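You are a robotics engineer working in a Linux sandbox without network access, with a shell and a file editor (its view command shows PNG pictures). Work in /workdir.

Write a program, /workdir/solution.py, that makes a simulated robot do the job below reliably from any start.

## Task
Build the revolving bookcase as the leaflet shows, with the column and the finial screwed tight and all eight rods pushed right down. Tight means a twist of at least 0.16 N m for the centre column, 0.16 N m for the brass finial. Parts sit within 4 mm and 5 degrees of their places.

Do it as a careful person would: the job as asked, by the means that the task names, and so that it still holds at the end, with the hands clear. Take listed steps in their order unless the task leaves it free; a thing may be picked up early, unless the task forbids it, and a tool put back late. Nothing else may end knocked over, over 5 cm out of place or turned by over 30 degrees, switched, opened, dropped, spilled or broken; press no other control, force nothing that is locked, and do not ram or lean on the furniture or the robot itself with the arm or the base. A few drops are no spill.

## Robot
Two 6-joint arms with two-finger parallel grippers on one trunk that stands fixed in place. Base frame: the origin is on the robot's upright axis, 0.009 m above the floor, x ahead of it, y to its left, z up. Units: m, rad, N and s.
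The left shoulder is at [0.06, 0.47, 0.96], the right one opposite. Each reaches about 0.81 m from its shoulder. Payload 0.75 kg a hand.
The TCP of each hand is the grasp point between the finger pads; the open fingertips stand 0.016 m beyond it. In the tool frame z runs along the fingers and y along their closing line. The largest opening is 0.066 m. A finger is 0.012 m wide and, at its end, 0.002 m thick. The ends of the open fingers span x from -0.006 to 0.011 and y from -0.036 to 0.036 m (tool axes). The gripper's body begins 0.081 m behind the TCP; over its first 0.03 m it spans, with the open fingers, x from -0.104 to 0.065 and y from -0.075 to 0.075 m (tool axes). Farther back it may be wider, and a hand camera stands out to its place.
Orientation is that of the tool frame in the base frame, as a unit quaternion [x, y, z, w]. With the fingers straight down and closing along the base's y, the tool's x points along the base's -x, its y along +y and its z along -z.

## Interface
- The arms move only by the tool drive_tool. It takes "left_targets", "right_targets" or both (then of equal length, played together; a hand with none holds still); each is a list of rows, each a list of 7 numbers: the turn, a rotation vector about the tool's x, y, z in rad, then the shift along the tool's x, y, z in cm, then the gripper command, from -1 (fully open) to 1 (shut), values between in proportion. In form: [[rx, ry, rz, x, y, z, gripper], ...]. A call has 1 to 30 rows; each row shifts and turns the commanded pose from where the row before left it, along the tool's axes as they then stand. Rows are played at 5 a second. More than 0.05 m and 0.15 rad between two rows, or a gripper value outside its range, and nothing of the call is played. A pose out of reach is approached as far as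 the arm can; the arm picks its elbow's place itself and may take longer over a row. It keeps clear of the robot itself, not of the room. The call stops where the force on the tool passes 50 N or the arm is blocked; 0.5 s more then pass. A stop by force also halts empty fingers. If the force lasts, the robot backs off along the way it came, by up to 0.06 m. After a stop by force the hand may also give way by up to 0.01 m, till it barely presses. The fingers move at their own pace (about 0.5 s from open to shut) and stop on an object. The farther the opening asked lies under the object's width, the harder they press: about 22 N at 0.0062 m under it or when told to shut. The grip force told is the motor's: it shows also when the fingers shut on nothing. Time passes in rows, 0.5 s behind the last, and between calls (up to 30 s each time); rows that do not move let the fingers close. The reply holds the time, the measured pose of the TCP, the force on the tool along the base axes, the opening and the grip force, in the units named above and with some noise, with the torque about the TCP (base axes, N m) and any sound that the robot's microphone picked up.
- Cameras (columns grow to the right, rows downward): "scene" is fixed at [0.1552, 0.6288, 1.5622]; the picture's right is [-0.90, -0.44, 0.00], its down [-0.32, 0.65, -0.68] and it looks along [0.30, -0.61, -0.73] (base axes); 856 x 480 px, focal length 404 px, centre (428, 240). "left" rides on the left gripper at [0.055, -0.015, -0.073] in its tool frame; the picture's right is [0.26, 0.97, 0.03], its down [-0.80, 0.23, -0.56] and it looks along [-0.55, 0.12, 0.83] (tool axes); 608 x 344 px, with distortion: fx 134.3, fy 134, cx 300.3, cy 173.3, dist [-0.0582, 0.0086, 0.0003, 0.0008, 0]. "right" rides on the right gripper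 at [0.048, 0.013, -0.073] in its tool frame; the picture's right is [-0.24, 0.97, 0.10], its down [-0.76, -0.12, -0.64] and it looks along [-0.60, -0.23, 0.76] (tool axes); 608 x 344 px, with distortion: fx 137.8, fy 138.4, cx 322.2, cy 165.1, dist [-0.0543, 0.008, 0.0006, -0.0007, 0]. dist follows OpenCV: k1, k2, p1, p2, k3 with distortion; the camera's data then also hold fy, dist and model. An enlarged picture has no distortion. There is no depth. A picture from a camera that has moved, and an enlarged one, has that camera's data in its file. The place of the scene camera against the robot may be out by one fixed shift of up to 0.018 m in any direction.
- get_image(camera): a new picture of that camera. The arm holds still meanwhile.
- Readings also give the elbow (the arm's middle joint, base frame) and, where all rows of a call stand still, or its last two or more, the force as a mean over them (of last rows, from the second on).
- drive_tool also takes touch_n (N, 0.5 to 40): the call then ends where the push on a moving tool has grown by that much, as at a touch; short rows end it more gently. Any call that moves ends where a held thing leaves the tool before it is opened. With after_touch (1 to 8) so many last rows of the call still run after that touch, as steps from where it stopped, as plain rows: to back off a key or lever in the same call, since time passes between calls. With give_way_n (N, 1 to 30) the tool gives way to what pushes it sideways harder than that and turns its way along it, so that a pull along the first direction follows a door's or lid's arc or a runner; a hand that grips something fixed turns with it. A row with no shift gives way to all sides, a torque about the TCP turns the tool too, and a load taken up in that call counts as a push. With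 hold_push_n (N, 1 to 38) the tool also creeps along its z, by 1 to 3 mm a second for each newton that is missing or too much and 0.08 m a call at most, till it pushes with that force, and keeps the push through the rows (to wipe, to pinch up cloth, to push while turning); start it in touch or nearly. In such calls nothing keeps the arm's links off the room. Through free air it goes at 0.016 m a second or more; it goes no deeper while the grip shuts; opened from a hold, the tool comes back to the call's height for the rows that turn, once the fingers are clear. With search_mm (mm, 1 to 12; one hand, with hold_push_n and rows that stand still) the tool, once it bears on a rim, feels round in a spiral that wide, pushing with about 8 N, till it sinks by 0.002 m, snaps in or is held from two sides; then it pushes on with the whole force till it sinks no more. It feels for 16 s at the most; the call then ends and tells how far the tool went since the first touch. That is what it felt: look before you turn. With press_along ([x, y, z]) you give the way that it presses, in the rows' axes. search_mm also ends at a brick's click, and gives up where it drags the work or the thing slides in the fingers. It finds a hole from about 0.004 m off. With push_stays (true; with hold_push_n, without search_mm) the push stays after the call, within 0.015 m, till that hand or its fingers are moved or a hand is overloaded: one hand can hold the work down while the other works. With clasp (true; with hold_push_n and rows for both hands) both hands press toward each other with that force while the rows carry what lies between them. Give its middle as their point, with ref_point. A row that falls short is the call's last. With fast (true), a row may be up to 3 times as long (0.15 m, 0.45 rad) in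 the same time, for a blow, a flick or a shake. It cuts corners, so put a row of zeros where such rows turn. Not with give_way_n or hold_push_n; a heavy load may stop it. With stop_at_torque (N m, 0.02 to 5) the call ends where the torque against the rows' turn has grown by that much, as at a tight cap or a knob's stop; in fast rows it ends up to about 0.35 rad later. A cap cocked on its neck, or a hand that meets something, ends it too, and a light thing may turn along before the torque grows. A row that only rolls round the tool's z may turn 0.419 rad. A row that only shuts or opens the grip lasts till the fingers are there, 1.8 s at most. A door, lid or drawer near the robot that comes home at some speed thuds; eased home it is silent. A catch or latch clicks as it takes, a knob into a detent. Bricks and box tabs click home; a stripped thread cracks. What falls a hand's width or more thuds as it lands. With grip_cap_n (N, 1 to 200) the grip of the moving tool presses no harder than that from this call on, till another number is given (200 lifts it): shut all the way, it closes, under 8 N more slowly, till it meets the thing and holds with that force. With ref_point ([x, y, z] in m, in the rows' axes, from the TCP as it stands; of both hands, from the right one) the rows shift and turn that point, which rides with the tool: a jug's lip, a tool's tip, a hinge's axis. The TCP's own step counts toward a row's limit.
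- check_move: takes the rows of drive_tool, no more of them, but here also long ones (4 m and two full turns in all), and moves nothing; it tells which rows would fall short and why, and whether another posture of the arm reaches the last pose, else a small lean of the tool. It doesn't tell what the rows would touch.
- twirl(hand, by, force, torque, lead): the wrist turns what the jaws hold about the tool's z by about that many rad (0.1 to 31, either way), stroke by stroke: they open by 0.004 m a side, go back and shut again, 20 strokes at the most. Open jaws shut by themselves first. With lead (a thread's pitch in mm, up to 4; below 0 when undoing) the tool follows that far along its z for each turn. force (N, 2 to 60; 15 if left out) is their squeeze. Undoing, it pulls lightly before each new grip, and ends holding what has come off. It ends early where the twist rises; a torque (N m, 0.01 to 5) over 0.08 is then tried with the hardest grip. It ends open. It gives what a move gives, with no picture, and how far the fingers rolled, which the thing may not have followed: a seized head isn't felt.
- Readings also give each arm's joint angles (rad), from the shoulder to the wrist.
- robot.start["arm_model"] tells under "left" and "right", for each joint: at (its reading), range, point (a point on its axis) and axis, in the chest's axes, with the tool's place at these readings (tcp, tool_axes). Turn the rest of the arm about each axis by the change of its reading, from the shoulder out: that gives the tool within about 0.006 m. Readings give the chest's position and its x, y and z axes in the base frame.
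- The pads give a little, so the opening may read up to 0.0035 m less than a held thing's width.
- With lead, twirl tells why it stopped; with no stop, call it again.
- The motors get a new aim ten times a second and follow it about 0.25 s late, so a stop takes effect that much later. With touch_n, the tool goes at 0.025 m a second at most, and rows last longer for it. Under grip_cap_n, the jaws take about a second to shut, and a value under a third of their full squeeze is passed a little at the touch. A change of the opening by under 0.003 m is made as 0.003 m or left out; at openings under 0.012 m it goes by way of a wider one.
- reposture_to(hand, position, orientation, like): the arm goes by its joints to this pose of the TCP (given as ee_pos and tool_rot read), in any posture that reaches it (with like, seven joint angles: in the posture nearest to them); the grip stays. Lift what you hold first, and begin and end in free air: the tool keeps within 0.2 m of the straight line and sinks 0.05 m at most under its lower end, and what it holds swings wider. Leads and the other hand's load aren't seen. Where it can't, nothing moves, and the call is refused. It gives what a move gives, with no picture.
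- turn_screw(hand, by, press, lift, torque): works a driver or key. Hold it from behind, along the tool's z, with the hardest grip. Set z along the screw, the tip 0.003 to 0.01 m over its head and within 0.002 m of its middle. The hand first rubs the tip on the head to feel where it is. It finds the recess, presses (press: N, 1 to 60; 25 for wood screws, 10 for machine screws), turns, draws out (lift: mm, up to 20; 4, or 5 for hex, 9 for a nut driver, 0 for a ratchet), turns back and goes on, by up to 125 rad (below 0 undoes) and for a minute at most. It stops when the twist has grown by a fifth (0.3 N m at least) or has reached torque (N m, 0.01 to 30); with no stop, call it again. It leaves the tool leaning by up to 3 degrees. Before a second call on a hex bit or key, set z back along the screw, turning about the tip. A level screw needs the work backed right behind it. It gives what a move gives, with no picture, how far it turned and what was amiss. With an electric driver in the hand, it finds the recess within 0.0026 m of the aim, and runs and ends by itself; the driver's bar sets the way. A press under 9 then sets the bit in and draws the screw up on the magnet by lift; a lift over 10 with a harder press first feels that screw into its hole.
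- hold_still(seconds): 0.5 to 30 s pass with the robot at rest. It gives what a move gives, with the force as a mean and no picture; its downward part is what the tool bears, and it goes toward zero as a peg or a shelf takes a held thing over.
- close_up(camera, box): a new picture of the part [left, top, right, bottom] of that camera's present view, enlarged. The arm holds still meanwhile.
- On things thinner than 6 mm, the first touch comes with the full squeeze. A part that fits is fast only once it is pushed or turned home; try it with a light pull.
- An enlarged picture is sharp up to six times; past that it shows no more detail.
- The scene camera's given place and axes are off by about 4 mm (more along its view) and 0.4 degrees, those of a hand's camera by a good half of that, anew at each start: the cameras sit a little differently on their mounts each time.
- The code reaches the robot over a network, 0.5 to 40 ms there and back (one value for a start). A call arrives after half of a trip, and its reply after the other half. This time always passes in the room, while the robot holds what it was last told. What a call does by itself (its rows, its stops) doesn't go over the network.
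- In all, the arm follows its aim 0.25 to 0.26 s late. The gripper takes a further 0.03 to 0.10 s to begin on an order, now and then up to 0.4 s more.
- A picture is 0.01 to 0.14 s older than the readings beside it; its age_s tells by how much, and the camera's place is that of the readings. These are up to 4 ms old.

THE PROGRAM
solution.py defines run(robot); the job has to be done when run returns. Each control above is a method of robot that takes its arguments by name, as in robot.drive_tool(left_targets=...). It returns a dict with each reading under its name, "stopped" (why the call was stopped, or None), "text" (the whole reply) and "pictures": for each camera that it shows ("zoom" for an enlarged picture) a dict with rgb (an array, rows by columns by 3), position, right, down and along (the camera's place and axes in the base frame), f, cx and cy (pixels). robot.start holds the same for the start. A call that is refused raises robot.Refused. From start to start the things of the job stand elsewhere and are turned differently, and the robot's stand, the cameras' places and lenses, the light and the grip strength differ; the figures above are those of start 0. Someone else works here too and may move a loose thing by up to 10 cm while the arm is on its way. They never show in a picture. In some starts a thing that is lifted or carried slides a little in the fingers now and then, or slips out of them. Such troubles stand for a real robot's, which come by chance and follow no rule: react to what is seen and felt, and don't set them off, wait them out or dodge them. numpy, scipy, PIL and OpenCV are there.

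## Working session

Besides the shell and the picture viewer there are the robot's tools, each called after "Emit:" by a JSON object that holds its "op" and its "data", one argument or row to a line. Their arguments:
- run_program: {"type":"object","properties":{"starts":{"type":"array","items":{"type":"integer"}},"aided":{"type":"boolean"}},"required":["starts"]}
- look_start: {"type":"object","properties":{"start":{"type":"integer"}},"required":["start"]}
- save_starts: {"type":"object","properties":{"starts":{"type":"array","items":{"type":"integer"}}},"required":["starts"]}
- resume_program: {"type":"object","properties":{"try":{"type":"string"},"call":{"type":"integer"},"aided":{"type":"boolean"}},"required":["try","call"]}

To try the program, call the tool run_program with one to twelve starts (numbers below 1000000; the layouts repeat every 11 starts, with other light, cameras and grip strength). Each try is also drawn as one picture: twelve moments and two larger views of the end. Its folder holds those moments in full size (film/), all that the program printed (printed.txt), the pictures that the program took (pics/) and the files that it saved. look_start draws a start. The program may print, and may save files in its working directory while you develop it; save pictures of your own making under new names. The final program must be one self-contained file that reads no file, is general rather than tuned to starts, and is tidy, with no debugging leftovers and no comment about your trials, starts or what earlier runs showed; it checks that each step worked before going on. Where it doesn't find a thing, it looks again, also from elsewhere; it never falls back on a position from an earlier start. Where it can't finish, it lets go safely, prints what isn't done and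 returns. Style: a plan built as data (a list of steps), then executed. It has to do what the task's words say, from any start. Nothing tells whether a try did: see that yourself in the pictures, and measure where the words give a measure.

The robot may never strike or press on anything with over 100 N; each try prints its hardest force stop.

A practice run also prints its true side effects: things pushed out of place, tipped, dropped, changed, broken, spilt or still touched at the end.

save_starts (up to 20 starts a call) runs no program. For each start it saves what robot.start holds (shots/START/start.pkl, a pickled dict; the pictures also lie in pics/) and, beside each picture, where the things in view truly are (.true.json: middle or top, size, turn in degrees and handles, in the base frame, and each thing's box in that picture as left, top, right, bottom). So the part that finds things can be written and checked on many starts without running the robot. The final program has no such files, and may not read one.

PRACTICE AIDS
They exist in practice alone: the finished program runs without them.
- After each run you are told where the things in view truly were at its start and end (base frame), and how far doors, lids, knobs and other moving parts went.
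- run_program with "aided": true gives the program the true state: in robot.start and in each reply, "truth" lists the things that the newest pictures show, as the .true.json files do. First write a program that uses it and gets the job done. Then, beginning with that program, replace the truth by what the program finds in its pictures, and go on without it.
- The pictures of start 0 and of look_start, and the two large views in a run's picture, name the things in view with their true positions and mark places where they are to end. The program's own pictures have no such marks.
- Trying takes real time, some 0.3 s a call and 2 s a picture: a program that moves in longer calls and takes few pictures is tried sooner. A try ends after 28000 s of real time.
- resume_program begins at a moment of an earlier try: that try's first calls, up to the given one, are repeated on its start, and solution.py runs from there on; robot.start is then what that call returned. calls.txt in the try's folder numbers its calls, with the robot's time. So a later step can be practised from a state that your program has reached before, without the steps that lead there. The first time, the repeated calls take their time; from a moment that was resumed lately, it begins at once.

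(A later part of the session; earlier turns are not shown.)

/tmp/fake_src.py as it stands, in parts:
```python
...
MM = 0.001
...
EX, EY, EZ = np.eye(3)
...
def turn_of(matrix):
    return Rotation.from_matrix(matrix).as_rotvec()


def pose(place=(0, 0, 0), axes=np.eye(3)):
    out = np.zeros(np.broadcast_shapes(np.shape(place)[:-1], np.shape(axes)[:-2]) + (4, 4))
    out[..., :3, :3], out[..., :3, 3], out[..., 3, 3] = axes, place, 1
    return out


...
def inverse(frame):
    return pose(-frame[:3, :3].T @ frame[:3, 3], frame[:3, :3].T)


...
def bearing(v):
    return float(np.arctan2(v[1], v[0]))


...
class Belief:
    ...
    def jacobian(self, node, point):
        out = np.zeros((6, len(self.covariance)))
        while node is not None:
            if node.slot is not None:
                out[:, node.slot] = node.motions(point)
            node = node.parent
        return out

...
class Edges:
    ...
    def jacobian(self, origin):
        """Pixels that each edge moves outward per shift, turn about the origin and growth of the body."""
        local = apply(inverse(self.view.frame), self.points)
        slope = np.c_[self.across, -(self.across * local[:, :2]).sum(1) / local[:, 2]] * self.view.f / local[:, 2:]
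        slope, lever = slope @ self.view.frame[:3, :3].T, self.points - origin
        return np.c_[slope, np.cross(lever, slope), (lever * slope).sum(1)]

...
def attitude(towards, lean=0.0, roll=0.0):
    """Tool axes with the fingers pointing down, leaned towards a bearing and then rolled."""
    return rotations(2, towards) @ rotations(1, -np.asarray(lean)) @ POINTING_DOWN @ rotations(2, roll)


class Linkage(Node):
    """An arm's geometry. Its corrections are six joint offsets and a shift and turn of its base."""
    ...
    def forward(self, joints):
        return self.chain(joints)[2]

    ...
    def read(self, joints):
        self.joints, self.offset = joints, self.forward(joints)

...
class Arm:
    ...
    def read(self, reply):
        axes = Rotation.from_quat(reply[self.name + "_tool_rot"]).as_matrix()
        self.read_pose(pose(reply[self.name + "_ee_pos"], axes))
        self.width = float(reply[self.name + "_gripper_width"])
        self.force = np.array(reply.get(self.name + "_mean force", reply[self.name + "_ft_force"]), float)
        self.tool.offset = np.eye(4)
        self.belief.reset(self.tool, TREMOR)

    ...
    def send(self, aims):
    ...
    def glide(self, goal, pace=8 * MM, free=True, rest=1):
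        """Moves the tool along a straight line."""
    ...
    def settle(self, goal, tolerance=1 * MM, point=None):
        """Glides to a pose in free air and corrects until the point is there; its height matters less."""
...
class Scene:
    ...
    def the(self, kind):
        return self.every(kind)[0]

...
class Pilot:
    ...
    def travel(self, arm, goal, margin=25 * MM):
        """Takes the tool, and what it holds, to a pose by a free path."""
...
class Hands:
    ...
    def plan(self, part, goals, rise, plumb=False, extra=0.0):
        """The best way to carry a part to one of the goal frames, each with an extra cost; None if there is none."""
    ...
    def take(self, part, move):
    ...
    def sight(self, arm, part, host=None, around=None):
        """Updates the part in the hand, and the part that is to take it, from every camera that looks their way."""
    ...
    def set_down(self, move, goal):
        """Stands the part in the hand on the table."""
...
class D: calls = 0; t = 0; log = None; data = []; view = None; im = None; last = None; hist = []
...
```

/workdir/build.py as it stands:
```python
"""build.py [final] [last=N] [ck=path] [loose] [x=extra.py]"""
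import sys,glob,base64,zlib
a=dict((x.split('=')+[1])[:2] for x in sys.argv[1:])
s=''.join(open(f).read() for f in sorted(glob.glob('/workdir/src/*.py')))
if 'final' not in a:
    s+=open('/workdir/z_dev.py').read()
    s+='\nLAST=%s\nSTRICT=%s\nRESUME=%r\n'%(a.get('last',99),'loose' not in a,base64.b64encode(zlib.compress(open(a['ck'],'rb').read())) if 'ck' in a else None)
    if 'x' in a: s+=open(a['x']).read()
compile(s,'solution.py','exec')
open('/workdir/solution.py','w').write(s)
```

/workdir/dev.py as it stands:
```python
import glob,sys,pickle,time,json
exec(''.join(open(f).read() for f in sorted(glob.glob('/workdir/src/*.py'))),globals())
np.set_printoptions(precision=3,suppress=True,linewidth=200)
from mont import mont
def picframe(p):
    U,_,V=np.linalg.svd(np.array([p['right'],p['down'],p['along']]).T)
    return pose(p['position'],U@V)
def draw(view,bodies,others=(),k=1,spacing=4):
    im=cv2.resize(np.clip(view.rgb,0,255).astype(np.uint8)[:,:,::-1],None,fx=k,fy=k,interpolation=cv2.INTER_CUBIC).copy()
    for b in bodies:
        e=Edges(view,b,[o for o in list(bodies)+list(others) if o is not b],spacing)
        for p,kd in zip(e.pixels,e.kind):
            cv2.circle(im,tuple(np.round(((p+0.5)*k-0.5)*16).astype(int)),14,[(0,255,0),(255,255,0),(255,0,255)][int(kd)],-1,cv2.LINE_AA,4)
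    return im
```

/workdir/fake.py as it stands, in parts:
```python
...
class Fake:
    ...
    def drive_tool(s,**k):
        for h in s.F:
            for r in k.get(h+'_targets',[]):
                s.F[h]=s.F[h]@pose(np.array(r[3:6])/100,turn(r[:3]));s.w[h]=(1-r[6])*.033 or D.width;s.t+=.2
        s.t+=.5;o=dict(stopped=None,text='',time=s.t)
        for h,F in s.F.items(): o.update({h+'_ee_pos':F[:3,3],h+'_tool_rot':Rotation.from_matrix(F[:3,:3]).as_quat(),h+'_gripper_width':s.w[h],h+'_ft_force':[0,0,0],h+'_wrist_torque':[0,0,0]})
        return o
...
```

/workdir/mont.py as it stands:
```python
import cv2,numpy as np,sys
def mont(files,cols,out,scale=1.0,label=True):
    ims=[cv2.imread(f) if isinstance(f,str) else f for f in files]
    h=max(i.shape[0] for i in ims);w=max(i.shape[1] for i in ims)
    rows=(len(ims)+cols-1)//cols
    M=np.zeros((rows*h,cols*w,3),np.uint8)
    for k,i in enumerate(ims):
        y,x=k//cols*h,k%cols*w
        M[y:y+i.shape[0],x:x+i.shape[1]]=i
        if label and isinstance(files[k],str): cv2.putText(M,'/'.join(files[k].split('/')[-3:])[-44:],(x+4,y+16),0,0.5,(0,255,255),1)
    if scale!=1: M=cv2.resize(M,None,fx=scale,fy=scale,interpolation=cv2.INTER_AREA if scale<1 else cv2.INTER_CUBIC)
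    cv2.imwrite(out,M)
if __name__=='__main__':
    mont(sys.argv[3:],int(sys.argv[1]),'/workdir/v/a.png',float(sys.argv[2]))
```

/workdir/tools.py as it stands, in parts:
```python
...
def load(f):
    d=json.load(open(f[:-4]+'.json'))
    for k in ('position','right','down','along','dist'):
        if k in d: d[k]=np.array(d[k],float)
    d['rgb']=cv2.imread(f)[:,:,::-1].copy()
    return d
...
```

View /workdir/v/a.png

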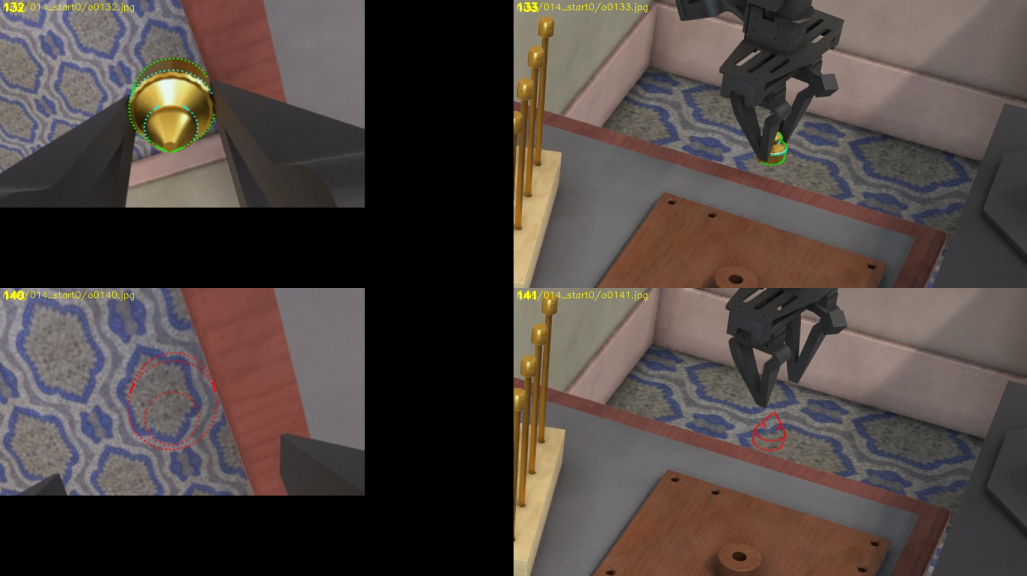

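```bash
cd /workdir && cat > t9.py <<'EOF'
from dev import *
np.set_printoptions(precision=1,suppress=True,linewidth=200,formatter={'float':lambda x:'%5.1f'%x})
def show(run,a,b):
    d=pickle.load(open(f'runs/{run}/data.pkl','rb'));prev={}
    for e in d:
        h=e['h'];L=Linkage(np.array([.06,.47 if h=='left' else -.47,.96]))
        if a<=e['n']<=b:
            J=L.jacobian(e['q'],L.forward(e['q'])[:3,3]);tau=-J.T@np.r_[e['f'],e['tq']]
            print(e['n'],'da',1000*(e['aim']-e['before']),'dq',1000*(e['q']-prev[h]['q']),'tau',10*tau)
        prev[h]=e
if __name__=='__main__':
    show(sys.argv[1],int(sys.argv[2]),int(sys.argv[3]))
EOF
python3 t9.py 014_start0 115 124; python3 t9.py 014_start8 230 242
```

```text
115 da [ -7.6  62.9   1.4   3.4 -67.6 -13.7] dq [ -6.0  63.6  -0.2   5.8 -74.6 -17.3] tau [  1.1   3.7   1.6  -0.1  -0.5  -0.3]
116 da [  9.7 -36.9   1.3  -5.2  14.7  11.6] dq [  2.4   0.3   0.0  -0.4  13.1   1.0] tau [  1.8  -5.6   1.9   1.2   3.2   0.3]
117 da [  1.0  -1.1   1.3  -0.9 -15.1   4.8] dq [  3.8  -0.1   2.3  -2.5 -10.5  13.8] tau [  2.3  -1.4   7.6   0.6   4.2  -0.0]
118 da [ -8.9  -1.0  -0.6   5.0  12.8 -11.5] dq [ -2.7  -4.5   6.1   1.5   0.2  -1.4] tau [  3.0  -3.3  10.0   0.4   6.1  -0.4]
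119 da [  0.2  38.4 -20.9  -0.2   2.7  -4.5] dq [ -1.6   3.6 -10.2  -1.8   0.5  -7.1] tau [  3.3  -0.1 -10.8   0.9  -5.6  -0.1]
120 da [  8.3  -0.4  18.6   1.2   2.3   6.9] dq [  6.8   3.1   0.1   1.5   7.4   3.8] tau [ -0.4   7.2   5.1   0.3   1.0   0.3]
121 da [-10.7 -38.5   2.6   0.0 -13.3  -8.0] dq [ -4.0  -2.8   2.6   0.0  -4.1  -6.0] tau [  1.2  -1.7   8.8  -0.1   5.0  -0.1]
122 da [  0.0   0.0   0.0   0.0   0.0   0.0] dq [ -2.6  -0.3   0.7   3.0  -1.2  -5.0] tau [  0.2   4.6  10.9   1.0   5.1   0.7]
123 da [ -0.6 -125.9 -24.1  -2.6 143.3   1.7] dq [ -3.1 -123.7  -5.7  -3.0 132.0   7.8] tau [ -1.3 -14.6  -9.5  -0.3  -0.3   0.0]
124 da [  4.6  -1.6  -2.2   5.1   1.8 -10.7] dq [  2.7  -5.1  -1.1  -0.3   2.0 -13.3] tau [  1.0 -11.1  -3.4   0.5   1.6   0.1]
230 da [-11.0 -47.5  19.6  16.0  -9.2  -4.9] dq [-10.1   0.5 -15.1  14.7  17.1 -12.8] tau [ -1.7 -13.3 -12.1  -0.3  -5.9  -0.2]
231 da [ 10.6 -12.0  15.2   5.1 -12.2  10.4] dq [  4.9 -14.1  25.6   3.4 -19.8   6.3] tau [  0.5   5.6  15.1   0.7  12.6   0.2]
233 da [ -0.1  65.4  35.6   3.0 -67.8  -1.1] dq [  0.1  21.3  33.8   5.4 -68.3   1.0] tau [  7.6   7.3   6.5   2.0   2.9  -0.0]
234 da [ -0.2   5.6   0.3  -5.1  11.0  -7.6] dq [ -0.0  13.7  -2.9  -1.4  13.6  -2.5] tau [  2.3 -11.1 -15.2   0.4  -9.8  -0.0]
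235 da [ -0.2 -40.6   2.5  -0.1 -19.1   0.3] dq [  1.3  -5.2   9.5  -4.3 -24.8   1.7] tau [ -0.5   2.0  14.7  -0.0  13.1   0.0]
237 da [ -6.7  75.2  17.3   7.6 -52.5  -2.1] dq [ -2.4  28.6  24.4  11.0 -50.1  -3.0] tau [ -1.9  -0.4  -5.7  -0.2  -5.8   0.5]
238 da [  7.6   7.8 -22.5  -8.8  10.5   0.6] dq [  4.7  13.0 -29.7 -10.6  15.7  -0.2] tau [ -2.2  -1.2 -12.9  -0.4 -12.0   0.5]
239 da [ -9.9 -38.0  31.7   7.1 -21.2   5.9] dq [ -5.2   2.1  24.5   5.7 -22.0   7.5] tau [ -4.4   6.7  17.4  -0.8  13.6   0.2]
240 da [  8.0  -3.6 -18.7  -5.1  15.3 -11.0] dq [  2.2  -2.0 -14.9  -2.0  13.5  -9.0] tau [  6.7   1.2   9.0   1.5   7.7  -0.2]
241 da [ -7.7  -2.1  24.5   0.5 -14.8   7.7] dq [  0.3   0.9   8.0  -1.7  -6.3   1.2] tau [ -3.7  10.0  20.5  -1.0  15.5  -0.2]
242 da [  0.0   0.0   0.0   0.0   0.0   0.0] dq [ -0.7  -0.8   5.4  -0.4  -4.4   2.3] tau [ -3.7  11.4  20.1   0.1  14.1   1.0]
```

```bash
cd /workdir && for r in 006 007 008 009; do ls runs/${r}_start8 | tr '\n' ' '; wc -l runs/${r}_start8/printed.txt; done; ls exp; cut -c1-200 runs/008_start8/printed.txt | head -24;  cut -c1-200 runs/009_start8/printed.txt | head -24
```

```text
calls.txt film film.png out.pkl pics printed.txt s02_hand.png s04_hand.png s06_hand.png s08_hand.png s09_hand.png solution.py z01_foot.png z03_foot.png z05_foot.png z07_foot.png 43 runs/006_start8/printed.txt
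calls.txt film film.png out.pkl pics printed.txt solution.py z00_sall.png z01_sfoot.png z02_sfin.png z03_scol.png z04_srod.png z05_spar.png z06_sshelf.png z07_stop.png z08_rod.png z09_rod.png z10_head.png z11_stand.png z12_foot.png z13_foot.png z14_foot.png z15_col.png z16_shelf.png z17_fin.png z18_ring.png z19_fin.png z20_ring.png z21_rod.png z22_par.png z23_par.png z24_col.png z25_col.png z26_foot.png z27_fin.png z28_fin.png z29_top.png z30_col.png z31_par.png 24 runs/007_start8/printed.txt
calls.txt film film.png pics printed.txt solution.py 86 runs/008_start8/printed.txt
calls.txt film film.png pics printed.txt solution.py 40 runs/009_start8/printed.txt
base0.py
base1.py
sweep.py
sweep0.pkl
sweep8.pkl
sweep9.pkl
[0.2748, 0.0946, 1.0678] [0.0, 1.0, 0.005, -0.003] [1.052, 0.267, 0.0, 1.19, 0.0, 1.696, 1.051]
hold     1.0 [   0.1    0.3    0.0] [   2.0    0.0   -0.0] qc-q [  -0.1   -0.5    0.8   -1.0   -2.0   -0.2] qc-qr [   1.0    0.6   -0.5   -0.2    0.1    0.0] [  -0.4    2.8   -1.9]
hold     2.0 [   0.1    0.3    0.0] [   2.0    0.0   -0.0] qc-q [  -0.1   -0.5    0.8   -1.0   -2.0   -0.2] qc-qr [   1.0    0.6   -0.5   -0.2    0.1    0.0] [  -1.0    3.5   -1.7]
hold     3.0 [   0.1    0.3    0.0] [   2.0    0.0   -0.0] qc-q [  -0.1   -0.5    0.8   -1.0   -2.0   -0.2] qc-qr [   1.0    0.6   -0.5   -0.2    0.1    0.0] [  -1.3    3.1   -2.4]
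zero     3.8 [   0.1    0.3    0.0] [   2.0    0.0   -0.0] qc-q [  -0.1   -0.5    0.8   -1.0   -2.0   -0.2] qc-qr [   1.0    0.6   -0.5   -0.2    0.1    0.0] [  -0.7    2.7   -2.1]
zero     4.5 [   0.1    0.3    0.0] [   2.0    0.0   -0.0] qc-q [  -0.1   -0.5    0.8   -1.0   -2.0   -0.2] qc-qr [   1.0    0.6   -0.5   -0.2    0.1    0.0] [  -2.2    2.8   -2.6]
zero     5.2 [   0.1    0.3    0.0] [   2.0    0.0   -0.0] qc-q [  -0.1   -0.5    0.8   -1.0   -2.0   -0.2] qc-qr [   1.0    0.6   -0.5   -0.2    0.1    0.0] [  -0.7    3.2   -2.1]
go       6.9 [   0.8   -3.2   -6.3] [  12.9   16.4    2.4] qc-q [   3.6  -26.2   14.0    1.9   -8.6    5.7] qc-qr [   4.3  -25.9   14.3    2.0   -8.8    3.0] [   3.6   -2.5    0.3]
hold     7.9 [   0.8   -2.7   -6.9] [  12.9   16.4   -0.2] qc-q [   2.7  -25.5   11.0    1.8   -6.3    2.2] qc-qr [   2.3  -25.9   12.3    2.0   -8.8    0.0] [   3.3   -3.2    0.8]
hold     8.9 [   0.8   -2.7   -6.9] [  12.9   16.4   -0.2] qc-q [   2.7  -25.5   11.0    1.8   -6.3    2.2] qc-qr [   2.3  -25.9   12.3    2.0   -8.8    0.0] [   3.8   -2.7    0.2]
hold     9.9 [   0.8   -2.7   -6.9] [  12.9   16.4   -0.2] qc-q [   2.7  -25.5   11.0    1.8   -6.3    2.2] qc-qr [   2.3  -25.9   12.3    2.0   -8.8    0.0] [   3.3   -3.3    1.6]
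hold     10.9 [   0.8   -2.7   -6.9] [  12.9   16.4   -0.2] qc-q [   2.7  -25.5   11.0    1.8   -6.3    2.2] qc-qr [   2.3  -25.9   12.3    2.0   -8.8    0.0] [   3.7   -2.7    0.8]
hold     11.9 [   0.8   -2.7   -6.9] [  12.9   16.4   -0.2] qc-q [   2.7  -25.5   11.0    1.8   -6.3    2.2] qc-qr [   2.3  -25.9   12.3    2.0   -8.8    0.0] [   3.5   -2.3    0.8]
zero     12.7 [   0.8   -2.7   -6.9] [  12.9   16.4   -0.2] qc-q [   2.7  -25.5   11.0    1.8   -6.3    2.2] qc-qr [   2.3  -25.9   12.3    2.0   -8.8    0.0] [   3.8   -2.6    2.2]
zero     13.4 [   0.8   -2.7   -6.9] [  12.9   16.4   -0.2] qc-q [   2.7  -25.5   11.0    1.8   -6.3    2.2] qc-qr [   2.3  -25.9   12.3    2.0   -8.8    0.0] [   2.9   -3.4    0.9]
zero     14.1 [   0.8   -2.7   -6.9] [  12.9   16.4   -0.2] qc-q [   2.7  -25.5   11.0    1.8   -6.3    2.2] qc-qr [   2.3  -25.9   12.3    2.0   -8.8    0.0] [   3.5   -2.9    0.6]
zero     14.8 [   0.8   -2.7   -6.9] [  12.9   16.4   -0.2] qc-q [   2.7  -25.5   11.0    1.8   -6.3    2.2] qc-qr [   2.3  -25.9   12.3    2.0   -8.8    0.0] [   3.0   -2.4    0.4]
zero     15.5 [   0.8   -2.7   -6.9] [  12.9   16.4   -0.2] qc-q [   2.7  -25.5   11.0    1.8   -6.3    2.2] qc-qr [   2.3  -25.9   12.3    2.0   -8.8    0.0] [   3.5   -2.8    1.1]
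zero6    17.2 [   0.8   -2.7   -6.9] [  12.9   16.4   -0.2] qc-q [   2.7  -25.5   11.0    1.8   -6.3    2.2] qc-qr [   2.3  -25.9   12.3    2.0   -8.8    0.0] [   2.3   -2.7    1.5]
zero6    19.0 [   0.8   -2.7   -6.9] [  12.9   16.4   -0.2] qc-q [   2.7  -25.5   11.0    1.8   -6.3    2.2] qc-qr [   2.3  -25.9   12.3    2.0   -8.8    0.0] [   3.3   -3.2    0.7]
zero6    20.7 [   0.8   -2.7   -6.9] [  12.9   16.4   -0.2] qc-q [   2.7  -25.5   11.0    1.8   -6.3    2.2] qc-qr [   2.3  -25.9   12.3    2.0   -8.8    0.0] [   2.9   -3.2    0.7]
x+1      21.4 [   0.0   -2.3   -7.6] [  12.9   16.4   -0.2] qc-q [   3.3  -23.1    5.4    1.8   -3.1    2.9] qc-qr [   2.0  -23.5    7.1    2.0   -4.9    1.7] [   1.5   -3.7    0.2]
x+1      22.1 [  -0.9   -2.0   -7.9] [  12.9   16.4   -0.2] qc-q [   4.3  -20.4    0.8    1.8   -1.2    3.9] qc-qr [   3.7  -21.1    2.8    2.0   -2.1    1.4] [   3.2   -2.5    1.1]
x+1      22.8 [  -1.2   -1.4   -7.8] [  12.9   16.4   -0.2] qc-q [   3.8  -18.3   -1.7    1.7   -0.8    3.3] qc-qr [   2.4  -18.7   -0.4    2.0   -1.3    2.1] [   1.1   -1.7   -1.0]
step 0.7 
 waist [-5.0 -4.3 -4.2 -3.6 -3.3 -2.6 -1.9 -1.2 -1.7 -1.4 -0.7 0.0 0.5 1.2 0.1 0.3 1.0 0.3 -0.0 -0.8 -1.5 -0.8 -1.5 -0.8 -0.1 -6.0 -5.3 -4.6 -3.9 -3.2] 
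 q7-w [2.6 1.9 1.1 0.4 -0.3 -1.0 -1.7 -2.4 -3.1 -3.8 -4.5 -5.2 -1.8 -2.5 -1.2 -1.9 -2.6 -3.3 -1.5 -2.2 -2.9 -3.6 -4.3 -5.0 -5.7 0.6 -0.1 -0.8 -1.5 -2.2] 
 mean [-1.8 -19.7 0.1 4.4 1.9 -3.8] sd diff [1.4 0.4 0.7 1.0 0.8 1.1]
step 2.5 
 waist [-4.2 -3.3 -1.4 -1.7 -2.6 -3.3 -3.5 -3.5 -2.7 -2.9 -3.4 -3.2 -3.8 -4.1 -1.8 -3.4 -1.5 -1.3 -1.1 -2.3 -2.9 -0.4 -1.0 -1.7 -1.7] 
 q7-w [-2.9 -3.5 -1.5 -1.5 -2.0 -4.5 -1.1 -1.5 -3.3 -2.3 -2.8 -0.8 -3.4 -5.9 -6.0 -4.5 -2.7 -3.4 -1.5 -1.4 -0.2 -2.7 -2.6 -3.3 -3.9] 
 mean [-2.5 -17.9 -2.5 5.4 1.1 -5.3] sd diff [1.1 1.1 1.5 0.8 1.7 1.8]
step 5 
 waist [-2.7 -3.9 -4.0 -3.7 -4.1 -3.8 -2.5 -5.0 -4.8 -4.6 -4.9 -5.0 -5.7 -6.1 -6.8 -4.6 -7.1 -8.8 -7.3 -8.3] 
 q7-w [-4.5 -3.1 -3.7 -4.9 -3.6 -6.1 -4.8 -3.5 -2.1 -5.2 -3.9 -4.5 -1.3 -1.6 -0.9 -1.4 -2.1 -0.3 -1.8 -2.0] 
 mean [-5.2 -16.9 -2.9 4.4 2.0 -8.2] sd diff [1.3 0.7 1.3 1.1 0.7 1.7]
step 12 
 waist [-9.3 -5.7 -11.1 -7.4 -11.4 -9.3 -7.6 -8.1 -8.3 -8.4 -7.7 -8.4 -8.0 -9.3 -8.0 -10.9 -11.0 -13.3 -11.8 -9.3] 
 q7-w [-3.6 -5.0 1.5 -4.3 -1.1 -2.9 -2.9 -2.5 -2.3 0.2 0.3 -1.5 1.0 -0.9 -0.8 1.3 -0.1 -1.9 -3.4 -3.6] 
 mean [-9.2 -17.3 1.0 10.5 -2.7 -10.8] sd diff [1.5 1.1 2.1 1.0 1.8 2.1]
step -40 
 waist [-14.3 -14.9 -13.5 -15.4 -13.9 -15.4 -13.3 -18.0 -15.8 -15.5 -11.4 -10.2 -14.8 -13.7] 
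 q7-w [4.2 7.5 4.7 7.9 8.3 8.7 4.4 6.8 4.4 8.3 3.1 6.1 10.8 6.8] 
 mean [-14.3 -17.3 3.2 9.7 -1.8 -7.7] sd diff [3.0 0.7 1.3 1.8 1.6 2.6]
step 80 
 waist [-6.3 -9.4 -6.2 -9.9 -14.5 -16.0 -14.9 -12.6 -6.7 -5.4 -4.9 -5.6 -9.6 -7.5] 
 q7-w [-3.1 1.4 -2.3 -2.4 -3.0 -2.7 -3.4 -1.9 -3.7 -1.2 -1.3 1.0 3.8 -1.9] 
 mean [-9.3 -17.1 -1.6 12.7 0.9 -10.7] sd diff [2.6 0.9 2.5 1.6 3.7 2.5]
```

```bash
cd /workdir && head -c 500 runs/009_start8/calls.txt; echo; sed -n '/^def run/,$p' runs/009_start8/solution.py; tail -16 runs/009_start8/printed.txt | cut -c1-220
```

```text
1 1.8 s drive_tool
2 2.5 s drive_tool
3 3.2 s drive_tool
4 3.9 s drive_tool
5 4.6 s drive_tool
6 5.3 s drive_tool
7 6.1 s drive_tool
8 6.8 s drive_tool
9 7.5 s drive_tool
10 8.2 s drive_tool
11 8.9 s drive_tool
12 9.6 s drive_tool
13 10.4 s drive_tool
14 11.1 s drive_tool
15 11.8 s drive_tool
16 12.5 s drive_tool
17 13.2 s drive_tool
18 13.9 s drive_tool
19 14.7 s drive_tool
20 15.4 s drive_tool
21 16.1 s drive_tool
22 16.8 s drive_tool
23 17.5 s drive_tool
24 18.3 s drive_tool
25 19.0 s drive_t
def run(robot):
    np.set_printoptions(precision=1,formatter={'float':lambda x:'%.1f'%x},linewidth=400)
    a=Arm(robot,'left')
    p=np.array([0.35,0.2,1.1]);R=att(np.arctan2(*(p-a.S)[1::-1]))
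    a.goj(p,R,quiet=True)
    q=a.ik(a.cp,a.cR)
    def series(tag,dq,n,rows=1,**k):
        nonlocal q
        E=[]
        for i in range(n):
            P=[a.fk(q+np.array(dq)*(j+1)/rows) for j in range(rows)];q=q+dq
            a.play(P,quiet=True,**k);E.append((q-a.ik(a.p,a.R))*1000)
        E=np.array(E);print(tag,'\n waist',E[:,0],'\n q7-w',E[:,5]-E[:,0],'\n mean',E.mean(0),'sd diff',np.diff(E[5:],axis=0).std(0))
    for s,n in ((0.7,30),(2.5,25),(5,20),(12,20),(-40,14),(80,14)):
        series('step %g'%s,[s/1000,0,0,0,0,0],n)
    series('step -40 in 8 rows',[-0.04,0,0,0,0,0],14,8)
    series('step -10 in 8 rows',[-0.01,0,0,0,0,0],14,8)
    series('step -10 touch',[-0.01,0,0,0,0,0],14,1,touch_n=30)
    series('roll',[0,0,0,0,0,0.1],14)
step -40 in 8 rows 
 waist [-21.0 -21.3 -22.6 -18.2 -19.6 -21.1 -21.9 -18.4 -16.6 -16.7 -16.6 -16.9 -14.4 -16.2] 
 q7-w [7.6 7.8 7.4 5.4 5.5 3.2 3.6 0.9 0.9 4.9 0.8 2.1 -0.9 1.3] 
 mean [-18.7 -17.3 3.8 17.7 -1.1 -15.1] sd diff [1.7 1.1 1.1 2.2 1.7 2.1]
step -10 in 8 rows 
 waist [-12.4 -13.6 -20.6 -16.8 -14.6 -16.2 -14.0 -13.1 -15.1 -12.6 -13.8 -12.7 -12.8 -11.2] 
 q7-w [-1.2 -1.1 4.9 -2.1 -0.3 -0.5 1.3 3.3 2.6 0.5 2.2 0.1 1.9 1.7] 
 mean [-14.3 -17.7 2.3 11.5 -1.3 -13.3] sd diff [1.5 0.6 1.1 0.4 2.4 2.0]
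step -10 touch 
 waist [-9.1 -9.4 -10.8 -9.0 -10.2 -11.6 -10.5 -10.5 -13.6 -13.5 -9.7 -13.3 -15.0 -15.3] 
 q7-w [3.5 3.3 5.1 2.2 3.9 6.0 5.5 2.9 6.9 6.8 3.4 7.5 4.9 4.8] 
 mean [-11.5 -17.3 2.0 9.8 -2.6 -6.8] sd diff [2.2 0.8 1.2 2.0 0.8 1.7]
roll 
 waist [-13.8 -11.2 -11.3 -10.7 -11.2 -11.8 -11.4 -12.0 -11.5 -11.3 -10.9 -11.4 -11.0 -10.6] 
 q7-w [10.1 3.7 5.4 1.4 2.1 2.5 3.5 8.4 6.3 5.8 5.1 4.4 5.8 10.8] 
 mean [-11.4 -16.9 2.7 8.9 -3.1 -6.1] sd diff [0.4 0.7 0.9 0.8 1.1 2.4]
```

```bash
cd /workdir && ls runs/014_start8/ck*; cat > exp/x1.py <<'EOF'
def extra(job):
    np.set_printoptions(precision=1,formatter={'float':lambda x:'%.1f'%x},linewidth=400)
    a=job.scene.arms[0];r=job.robot;out={}
    p=np.array([0.33,0.09,0.95]);R=attitude(bearing(p-a.shoulder));a.opening=0
    job.pilot.travel(a,pose(p,R))
    def series(tag,calls,**k):
        Q=[]
        for rows in calls:
            x=r.drive_tool(left_targets=[[float(v) for v in row]+[1] for row in rows],**k);a.read(x);Q.append((a.joints,a.nominal.forward(a.joints),x['left_joint angles'],a.force,x['left_wrist_torque']))
        out[tag]=Q
    Z=[0]*6;e=np.eye(6)
    series('roll1',[[e[2]*0.001,Z]]*24)
    series('roll50',[[e[2]*0.05,Z,Z],[-e[2]*0.05,Z,Z]]*12)
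    series('roll50x10',[[e[2]*0.005]*10+[Z,Z],[-e[2]*0.005]*10+[Z,Z]]*12)
    series('y10',[[e[4],Z,Z],[-e[4],Z,Z]]*16)
    series('y10x10',[[e[4]*.1]*10+[Z,Z],[-e[4]*.1]*10+[Z,Z]]*16)
    series('y10x25',[[e[4]*.04]*25+[Z,Z],[-e[4]*.04]*25+[Z,Z]]*16)
    series('y10still',[[e[4]]+[Z]*15,[-e[4]]+[Z]*15]*16)
    series('y40',[[e[4]*4,Z,Z],[-e[4]*4,Z,Z]]*16)
    series('z30',[[e[5]*.5]*6+[Z,Z],[-e[5]*.5]*6+[Z,Z]]*16)
    series('zero',[[Z]*5]*16)
    dec=lambda v:list(np.diff([0*v]+[v*(-1)**k*(1-k/12) for k in range(13)],axis=0))+[Z]
    series('wiggle',[dec(np.array([.01,.02,.01,.6,.4,1.6]))]*24)
    a.aim=a.joints
    p[2]=job.scene.height+0.03
    a.settle(pose(p+0.05*EZ,R),2*MM);a.settle(pose(p,R),2*MM);a.glide(pose(p-0.012*EZ,R),2*MM)
    series('press',[[e[5]*.4]+[Z]*5]*12+[[-e[5]*.4]+[Z]*5]*18)
    pickle.dump(out,open('out.pkl','wb'))
EOF
python3 build.py ck=$(ls runs/014_start8/ck* | sed -n 3p) last=2 x=exp/x1.py
```

```text
runs/014_start8/ck0000.pkl
runs/014_start8/ck0017.pkl
runs/014_start8/ck0106.pkl
runs/014_start8/ck0227.pkl
runs/014_start8/ck0243.pkl
```

Emit:
{"op": "resume_program", "data": {
  "try": "014_start8",
  "call": 106
}}

```text
start 8: the program ran to its end; ended at 882 s after 311 calls; force stops 1, the hardest at 56 N; side effects: none; picture: runs/015_start8/film.png
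truly, at the start (base frame, m): bookcase foot middle [0.536, -0.03, 0.784], turned -30.0 degrees; bearing ring middle [0.336, -0.144, 0.745], turned -148.0 degrees; grooved shelf middle [0.346, 0.267, 0.76], turned -90.0 degrees; partition middle [0.523, 0.365, 0.826], turned -88.0 degrees; partition middle [0.571, 0.366, 0.826], turned -88.0 degrees; partition middle [0.527, 0.225, 0.826], turned -88.0 degrees; partition middle [0.575, 0.226, 0.826], turned -88.0 degrees; top board middle [0.328, -0.32, 0.754], turned -86.0 degrees; gallery rod middle [0.498, -0.233, 0.84], turned -77.0 degrees; gallery rod middle [0.543, -0.223, 0.84], turned -77.0 degrees; gallery rod middle [0.509, -0.282, 0.84], turned -77.0 degrees; gallery rod middle [0.554, -0.272, 0.84], turned -77.0 degrees; gallery rod middle [0.52, -0.331, 0.84], turned -77.0 degrees; gallery rod middle [0.565, -0.321, 0.84], turned -77.0 degrees; gallery rod middle [0.531, -0.379, 0.84], turned -77.0 degrees; gallery rod middle [0.576, -0.369, 0.84], turned -77.0 degrees
truly, at the end (base frame, m): bookcase foot middle [0.536, -0.03, 0.784], turned -30.0 degrees; bearing ring middle [0.336, -0.144, 0.745], turned -148.0 degrees; grooved shelf middle [0.346, 0.267, 0.76], turned -90.0 degrees; partition middle [0.523, 0.365, 0.826], turned -88.0 degrees; partition middle [0.571, 0.366, 0.826], turned -88.0 degrees; partition middle [0.527, 0.225, 0.826], turned -88.0 degrees; partition middle [0.575, 0.226, 0.826], turned -88.0 degrees; top board middle [0.328, -0.32, 0.754], turned -86.0 degrees; gallery rod middle [0.498, -0.233, 0.84], turned -77.0 degrees; gallery rod middle [0.543, -0.223, 0.84], turned -77.0 degrees; gallery rod middle [0.509, -0.282, 0.84], turned -77.0 degrees; gallery rod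 middle [0.554, -0.272, 0.84], turned -77.0 degrees; gallery rod middle [0.52, -0.331, 0.84], turned -77.0 degrees; gallery rod middle [0.565, -0.321, 0.84], turned -77.0 degrees; gallery rod middle [0.531, -0.379, 0.84], turned -77.0 degrees; gallery rod middle [0.576, -0.369, 0.84], turned -77.0 degrees
FAILED Setback('stopped in row 4 (left hand): the force on the tool passed its limit at 56 N (the readings are from after the stop); the commanded pose is now the measured one')
```

```bash
cd /workdir && grep -E "glide|part (column|finial|ring)" runs/015_start8/log.txt | cut -c1-150; sed -i "s/        out\[tag\]=Q/        out[tag]=Q;pickle.dump(out,open('out.pkl','wb'))/; s/    p\[2\]=job.scene.height+0.03/    p=np.array([0.30,0.2,job.scene.height+0.047]);R=attitude(bearing(p-a.shoulder))/; s/\*12+\[\[-e\[5\]\*.4\]+\[Z\]\*5\]\*18/*9+[[-e[5]*.4]+[Z]*5]*14/" exp/x1.py; python3 build.py ck=runs/014_start8/ck0106.pkl last=2 x=exp/x1.py
```

```text
[412]   glide left [330.0 90.0 818.4] miss [1.1 -0.5 6.3] [-1.0 -0.5 -0.1] F [2.5 -4.6 -1.2] w 0.0 
[413]   glide left [330.0 90.0 818.4] miss [-0.9 -1.1 2.7] [-0.2 -0.3 0.1] F [2.4 -2.8 -1.5] w 0.0 
[414]   glide left [330.0 90.0 768.4] miss [-1.5 9.1 -19.3] [1.8 1.3 0.2] F [-3.4 1.2 18.8] w 0.0 
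[415]   glide left [330.0 90.0 768.4] miss [-2.1 10.1 -18.8] [2.1 1.5 0.3] F [-6.2 1.9 38.9] w 0.0 
[416]   glide left [330.0 90.0 768.4] miss [-2.4 9.7 -18.8] [2.4 1.1 0.2] F [-5.3 -2.5 42.7] w 0.0 
    a.settle(pose(p+0.05*EZ,R),2*MM);a.settle(pose(p,R),2*MM);a.glide(pose(p-0.012*EZ,R),2*MM)
    self.glide(goal)
  File "solution.py", line 994, in glide
[417]   part column [301.7 118.9 756.2] yaw 134.6 tilt 90.0 on - [301.6 118.9 17.8]
[417]   part ring [331.5 -143.8 738.4] yaw -0.0 tilt 0.0 on - [331.3 -143.7 -0.0]
[417]   part finial [263.3 -99.6 738.4] yaw 0.0 tilt 0.0 on - [263.2 -99.5 -0.0]
```

Emit:
{"op": "resume_program", "data": {
  "try": "014_start8",
  "call": 106
}}

```text
start 8: the program ran to its end; ended at 920 s after 331 calls; force stops 1, the hardest at 59 N; side effects: none; picture: runs/016_start8/film.png
truly, at the start (base frame, m): bookcase foot middle [0.536, -0.03, 0.784], turned -30.0 degrees; bearing ring middle [0.336, -0.144, 0.745], turned -148.0 degrees; grooved shelf middle [0.346, 0.267, 0.76], turned -90.0 degrees; partition middle [0.523, 0.365, 0.826], turned -88.0 degrees; partition middle [0.571, 0.366, 0.826], turned -88.0 degrees; partition middle [0.527, 0.225, 0.826], turned -88.0 degrees; partition middle [0.575, 0.226, 0.826], turned -88.0 degrees; top board middle [0.328, -0.32, 0.754], turned -86.0 degrees; gallery rod middle [0.498, -0.233, 0.84], turned -77.0 degrees; gallery rod middle [0.543, -0.223, 0.84], turned -77.0 degrees; gallery rod middle [0.509, -0.282, 0.84], turned -77.0 degrees; gallery rod middle [0.554, -0.272, 0.84], turned -77.0 degrees; gallery rod middle [0.52, -0.331, 0.84], turned -77.0 degrees; gallery rod middle [0.565, -0.321, 0.84], turned -77.0 degrees; gallery rod middle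 [0.531, -0.379, 0.84], turned -77.0 degrees; gallery rod middle [0.576, -0.369, 0.84], turned -77.0 degrees
truly, at the end (base frame, m): bookcase foot middle [0.536, -0.03, 0.784], turned -30.0 degrees; bearing ring middle [0.336, -0.144, 0.745], turned -148.0 degrees; grooved shelf middle [0.346, 0.267, 0.76], turned -90.0 degrees; partition middle [0.523, 0.365, 0.826], turned -88.0 degrees; partition middle [0.571, 0.366, 0.826], turned -88.0 degrees; partition middle [0.527, 0.225, 0.826], turned -88.0 degrees; partition middle [0.575, 0.226, 0.826], turned -88.0 degrees; top board middle [0.328, -0.32, 0.754], turned -86.0 degrees; gallery rod middle [0.498, -0.233, 0.84], turned -77.0 degrees; gallery rod middle [0.543, -0.223, 0.84], turned -77.0 degrees; gallery rod middle [0.509, -0.282, 0.84], turned -77.0 degrees; gallery rod middle [0.554, -0.272, 0.84], turned -77.0 degrees; gallery rod middle [0.52, -0.331, 0.84], turned -77.0 degrees; gallery rod middle [0.565, -0.321, 0.84], turned -77.0 degrees; gallery rod middle [0.531, -0.379, 0.84], turned -77.0 degrees; gallery rod middle [0.576, -0.369, 0.84], turned -77.0 degrees
```

```bash
cd /workdir && cat > t10.py <<'EOF'
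from dev import *
np.set_printoptions(precision=1,suppress=True,linewidth=300,formatter={'float':lambda x:'%.1f'%x})
o=pickle.load(open('runs/016_start8/out.pkl','rb'));L=Linkage(np.array([.06,.47,.96]))
for k,Q in o.items():
    q=np.array([x[0] for x in Q])*1000;F0=Q[1][1]
    g=np.array([np.r_[(inverse(F0)@x[1])[:3,3],turn_of((inverse(F0)@x[1])[:3,:3])] for x in Q])*1000
    if k=='roll1': print(k,g[:,5],'others sd',g.std(0))
    elif k=='press':
        for i,x in enumerate(Q[:14]):
            J=L.jacobian(x[0],x[1][:3,3]);print(i,g[i],np.array(x[3]),-J.T@np.r_[x[3],x[4]])
    elif k in('zero','wiggle'): print(k,'sd',g[2:].std(0),g[:14,1])
    else:
        c=5 if 'roll' in k else 1
        print(k,'amp',(g[2::2]-g[3::2]).mean(0),'dq',(q[2::2]-q[3::2]).mean(0),'sd',np.diff(g[3::2],axis=0).std(0)/1.41,np.diff(g[2::2],axis=0).std(0)/1.41,'\n   ',g[1::2,c])
EOF
python3 t10.py
```

```text
roll1 [-0.0 0.0 0.0 0.0 7.2 7.2 7.2 7.2 7.2 7.2 7.2 7.2 7.2 7.2 7.2 13.4 15.2 15.2 15.2 15.2 16.1 16.1 25.1 25.1] others sd [0.4 0.4 0.6 0.7 1.3 6.9]
roll50 amp [-0.0 -0.1 -0.1 -0.1 -0.2 41.1] dq [-0.2 -0.1 -0.3 0.1 0.2 40.9] sd [0.3 0.2 0.2 0.9 1.6 2.5] [0.2 0.2 0.2 1.4 0.8 3.0] 
    [0.0 -4.5 -4.4 -4.5 -4.5 -2.7 -9.9 -7.2 -2.7 -2.7 -8.9 -7.2]
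roll50x10 amp [-0.0 0.0 -0.0 -0.5 0.3 43.1] dq [-0.2 0.2 -0.4 0.6 0.5 42.8] sd [0.0 0.0 0.0 0.0 0.0 4.4] [0.0 0.0 0.0 0.6 0.3 2.1] 
    [0.0 2.7 -4.5 0.0 -1.8 2.7 0.0 2.7 2.7 -6.2 4.5 -4.5]
y10 amp [0.1 7.4 -0.1 0.1 -0.2 0.0] dq [15.7 0.2 -0.5 0.2 0.3 15.6] sd [0.2 0.6 0.3 0.2 1.3 0.0] [0.2 0.5 0.3 0.2 0.9 0.0] 
    [0.0 0.1 0.8 1.4 1.8 1.1 0.7 1.8 1.5 1.8 1.7 -0.1 0.6 0.3 1.6 0.2]
y10x10 amp [0.1 7.2 -0.1 -0.0 -0.3 0.0] dq [15.2 0.0 -0.0 0.3 -0.1 15.1] sd [0.1 0.5 0.1 0.3 0.6 0.0] [0.1 0.4 0.1 0.3 0.7 0.0] 
    [0.0 1.2 0.2 0.3 0.5 -0.3 0.5 0.9 0.2 0.1 0.6 0.3 1.5 0.7 1.0 0.3]
y10x25 amp [0.3 7.3 -0.0 0.0 -0.0 -0.0] dq [15.5 -0.2 0.4 0.3 -0.1 15.5] sd [0.1 0.5 0.1 0.0 0.0 0.0] [0.1 0.5 0.1 0.0 0.0 0.0] 
    [0.0 -1.6 0.0 -1.2 -0.8 -0.4 -0.6 0.1 -0.4 -0.5 0.1 0.1 -0.6 -0.5 -0.6 -0.3]
y10still amp [0.1 7.5 -0.1 0.1 -0.1 0.0] dq [16.0 0.2 -0.4 0.2 0.3 16.0] sd [0.1 0.6 0.1 0.2 0.3 0.3] [0.2 0.7 0.3 0.4 0.4 0.3] 
    [0.0 0.4 1.2 -1.1 -1.3 -1.6 -1.8 -0.6 -0.5 -0.7 0.5 -0.9 -1.2 -1.0 -0.4 -0.5]
y40 amp [1.3 36.9 -1.4 2.0 -3.4 0.0] dq [78.8 0.1 -4.2 -0.5 1.3 78.8] sd [1.2 1.7 2.1 0.4 4.1 0.0] [0.8 1.0 1.3 0.4 2.2 0.0] 
    [0.0 -2.1 2.1 2.7 4.1 1.9 1.4 -1.4 1.7 2.1 -1.1 1.2 -1.4 -4.0 -2.3 -4.6]
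z30 amp [-2.8 -0.0 14.1 0.1 -30.1 -0.2] dq [-0.1 0.2 48.1 -0.8 -78.5 0.3] sd [0.6 0.3 0.9 0.7 2.3 0.4] [0.6 0.2 0.9 0.6 2.4 0.5] 
    [0.0 1.0 1.1 1.2 1.1 2.1 1.2 1.4 1.4 1.5 1.6 1.8 1.6 1.8 1.4 1.5]
zero sd [0.0 0.0 0.1 0.0 0.0 0.0] [0.0 0.0 0.0 0.0 -0.1 -0.1 -0.1 -0.1 0.0 0.0 0.0 0.0 0.0 0.0]
wiggle sd [15.0 5.3 5.3 1.4 3.5 1.5] [-1.4 0.0 -1.2 1.4 2.3 2.8 4.7 4.7 5.6 6.4 8.2 8.8 9.4 10.1]
0 [0.1 -0.1 -0.0 -0.0 -0.0 0.0] [-1.9 2.0 13.5] [0.1 4.1 1.0 0.0 -0.9 -0.0]
1 [0.0 0.0 0.0 0.0 0.0 0.0] [-5.6 6.2 27.6] [-0.0 8.0 1.0 0.1 -2.2 0.0]
2 [-0.1 0.1 0.1 -0.0 0.0 0.0] [-10.3 10.1 32.2] [0.3 8.5 -0.9 0.1 -3.5 -0.0]
3 [-0.1 0.1 0.1 0.0 0.0 0.0] [-13.7 14.7 45.0] [0.1 11.8 -1.2 0.1 -4.9 0.0]
4 [-0.8 1.6 -0.1 -1.6 -3.7 1.8] [0.2 -1.0 0.2] [0.2 0.2 0.4 0.1 0.1 0.0]
5 [-2.3 0.9 -0.3 0.7 -13.4 1.8] [-0.2 0.3 1.2] [0.0 0.3 -0.0 -0.0 -0.1 -0.0]
6 [-2.4 0.9 -0.3 0.7 -13.4 1.8] [-2.5 4.0 10.5] [-0.3 2.8 -0.3 -0.1 -1.1 -0.0]
7 [-2.6 0.9 -0.2 0.7 -13.4 1.8] [-7.2 9.1 23.2] [-0.3 5.9 -1.1 -0.1 -2.7 0.0]
8 [-2.7 1.0 -0.1 -0.2 -15.2 0.0] [-10.9 13.4 34.3] [-0.4 8.6 -1.8 -0.1 -4.1 0.0]
9 [-2.6 1.0 -0.1 -0.2 -15.2 0.0] [-9.0 10.7 32.8] [-0.1 9.0 -0.3 -0.1 -3.1 -0.1]
10 [-2.6 1.0 -0.2 -0.2 -15.2 0.0] [-6.2 6.5 23.4] [0.1 6.6 0.2 0.0 -2.0 -0.0]
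11 [-2.4 0.9 -0.2 0.7 -13.4 1.8] [-1.6 1.3 14.5] [0.1 4.8 1.7 0.1 -0.5 0.0]
12 [-2.3 0.9 -0.3 0.7 -13.4 1.8] [1.7 -2.5 5.3] [0.2 2.6 2.4 0.0 0.7 -0.0]
13 [0.5 0.8 -0.2 0.8 1.8 1.8] [1.0 -1.4 -1.4] [0.1 -0.1 0.6 -0.0 0.5 -0.0]
```

```bash
cd /workdir && cat > exp/x2.py <<'EOF'
def extra(job):
    a=job.scene.arms[0];r=job.robot;out={}
    p=np.array([0.33,0.07,0.93]);R=attitude(bearing(p-a.shoulder));a.opening=0
    job.pilot.travel(a,pose(p,R))
    def series(a,tag,j,steps):
        Q=[]
        for s in steps:
            a.send([a.aim+np.eye(6)[j]*s/1000]*6);x=D.last
            Q.append((a.aim.copy(),a.joints,a.force,x[a.name+'_wrist_torque'],x[a.name+'_joint angles'],a.name))
        out[tag,j]=Q;pickle.dump(out,open('out.pkl','wb'))
    S=np.array([1]*10+[-1]*20+[1]*20)
    for j in range(5): series(a,'free',j,S*[1.2,3,1.8,1.2,1.5][j])
    p=np.array([0.39,0.2,job.scene.height+0.047]);R=attitude(bearing(p-a.shoulder))
    a.settle(pose(p+0.05*EZ,R),2*MM);a.settle(pose(p,R),2*MM);a.glide(pose(p-0.008*EZ,R),2*MM)
    series(a,'press',1,[3]*15+[-3]*32)
    a.glide(pose(p+0.1*EZ,R));job.hands.busy=a
    for k in ('shelf','top'):
        b=job.scene.the(k);F=b.frame;m=job.hands.plan(b,F[None],0.05);job.hands.take(b,m)
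        for j in (1,2,4): series(m.arm,k,j,S*[1.2,3,1.8,1.2,1.5][j])
        job.hands.sight(m.arm,b)
        job.hands.set_down(m,F)
EOF
python3 build.py ck=runs/014_start8/ck0106.pkl last=2 x=exp/x2.py
cat > plot.py <<'EOF'
import numpy as np,cv2
def plot(series,title,w=300,h=200):
    im=np.full((h,w,3),255,np.uint8);X=np.concatenate([s[0] for s in series]);Y=np.concatenate([s[1] for s in series])
    f=lambda x,y:np.c_[10+(x-X.min())/max(np.ptp(X),1e-9)*(w-20),h-10-(y-Y.min())/max(np.ptp(Y),1e-9)*(h-36)].astype(np.int32)
    cv2.polylines(im,[f(np.array([X.min(),X.max()]),np.zeros(2))],False,(200,200,200))
    for (x,y),c in zip(series,[(255,0,0),(0,0,255),(0,150,0),(0,0,0)]):
        P=f(x,y);cv2.polylines(im,[P],False,c,1,cv2.LINE_AA);[cv2.circle(im,tuple(map(int,p)),2,c,-1) for p in P]
    cv2.putText(im,'%s x%.0f..%.0f y%.1f..%.1f'%(title,X.min(),X.max(),Y.min(),Y.max()),(3,14),0,0.45,(0,0,0),1,cv2.LINE_AA);return im
EOF
cat > t11.py <<'EOF'
from dev import *
from plot import plot
o=pickle.load(open(sys.argv[1]+'/out.pkl','rb'));ims=[]
for (k,j),Q in o.items():
    L=Linkage(np.array([.06,.47 if Q[0][5]=='left' else -.47,.96]))
    a,q=(np.array([x[i] for x in Q]) for i in (0,1));tau=np.array([-L.jacobian(x[1],L.forward(x[1])[:3,3]).T@np.r_[x[2],x[3]] for x in Q])
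    x=1000*(a[:,j]-a[0,j]);ims+=[plot([(x,1000*(q[:,j]-q[0,j]))],f'{k}{j} q',260,170),plot([(1000*(a-q)[:,j],tau[:,j])],'tau',260,170)]
mont(ims,6,'v/a.png',1)
EOF
```

```text
(no output)
```

Emit:
{"op": "resume_program", "data": {
  "try": "014_start8",
  "call": 106
}}

```text
start 8: the program ran to its end; ended at 1207 s after 668 calls; force stops 0; side effects: none; picture: runs/017_start8/film.png
truly, at the start (base frame, m): bookcase foot middle [0.536, -0.03, 0.784], turned -30.0 degrees; bearing ring middle [0.336, -0.144, 0.745], turned -148.0 degrees; grooved shelf middle [0.346, 0.267, 0.76], turned -90.0 degrees; partition middle [0.523, 0.365, 0.826], turned -88.0 degrees; partition middle [0.571, 0.366, 0.826], turned -88.0 degrees; partition middle [0.527, 0.225, 0.826], turned -88.0 degrees; partition middle [0.575, 0.226, 0.826], turned -88.0 degrees; top board middle [0.328, -0.32, 0.754], turned -86.0 degrees; gallery rod middle [0.498, -0.233, 0.84], turned -77.0 degrees; gallery rod middle [0.543, -0.223, 0.84], turned -77.0 degrees; gallery rod middle [0.509, -0.282, 0.84], turned -77.0 degrees; gallery rod middle [0.554, -0.272, 0.84], turned -77.0 degrees; gallery rod middle [0.52, -0.331, 0.84], turned -77.0 degrees; gallery rod middle [0.565, -0.321, 0.84], turned -77.0 degrees; gallery rod middle [0.531, -0.379, 0.84], turned -77.0 degrees; gallery rod middle [0.576, -0.369, 0.84], turned -77.0 degrees
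truly, at the end (base frame, m): bookcase foot middle [0.536, -0.03, 0.784], turned -30.0 degrees; bearing ring middle [0.336, -0.144, 0.745], turned -148.0 degrees; grooved shelf middle [0.346, 0.267, 0.76], turned -90.0 degrees; partition middle [0.523, 0.365, 0.826], turned -88.0 degrees; partition middle [0.571, 0.366, 0.826], turned -88.0 degrees; partition middle [0.527, 0.225, 0.826], turned -88.0 degrees; partition middle [0.575, 0.226, 0.826], turned -88.0 degrees; top board middle [0.328, -0.319, 0.754], turned -86.0 degrees; gallery rod middle [0.498, -0.233, 0.84], turned -77.0 degrees; gallery rod middle [0.543, -0.223, 0.84], turned -77.0 degrees; gallery rod middle [0.509, -0.282, 0.84], turned -77.0 degrees; gallery rod middle [0.554, -0.272, 0.84], turned -77.0 degrees; gallery rod middle [0.52, -0.331, 0.84], turned -77.0 degrees; gallery rod middle [0.565, -0.321, 0.84], turned -77.0 degrees; gallery rod middle [0.531, -0.379, 0.84], turned -77.0 degrees; gallery rod middle [0.576, -0.369, 0.84], turned -77.0 degrees
```

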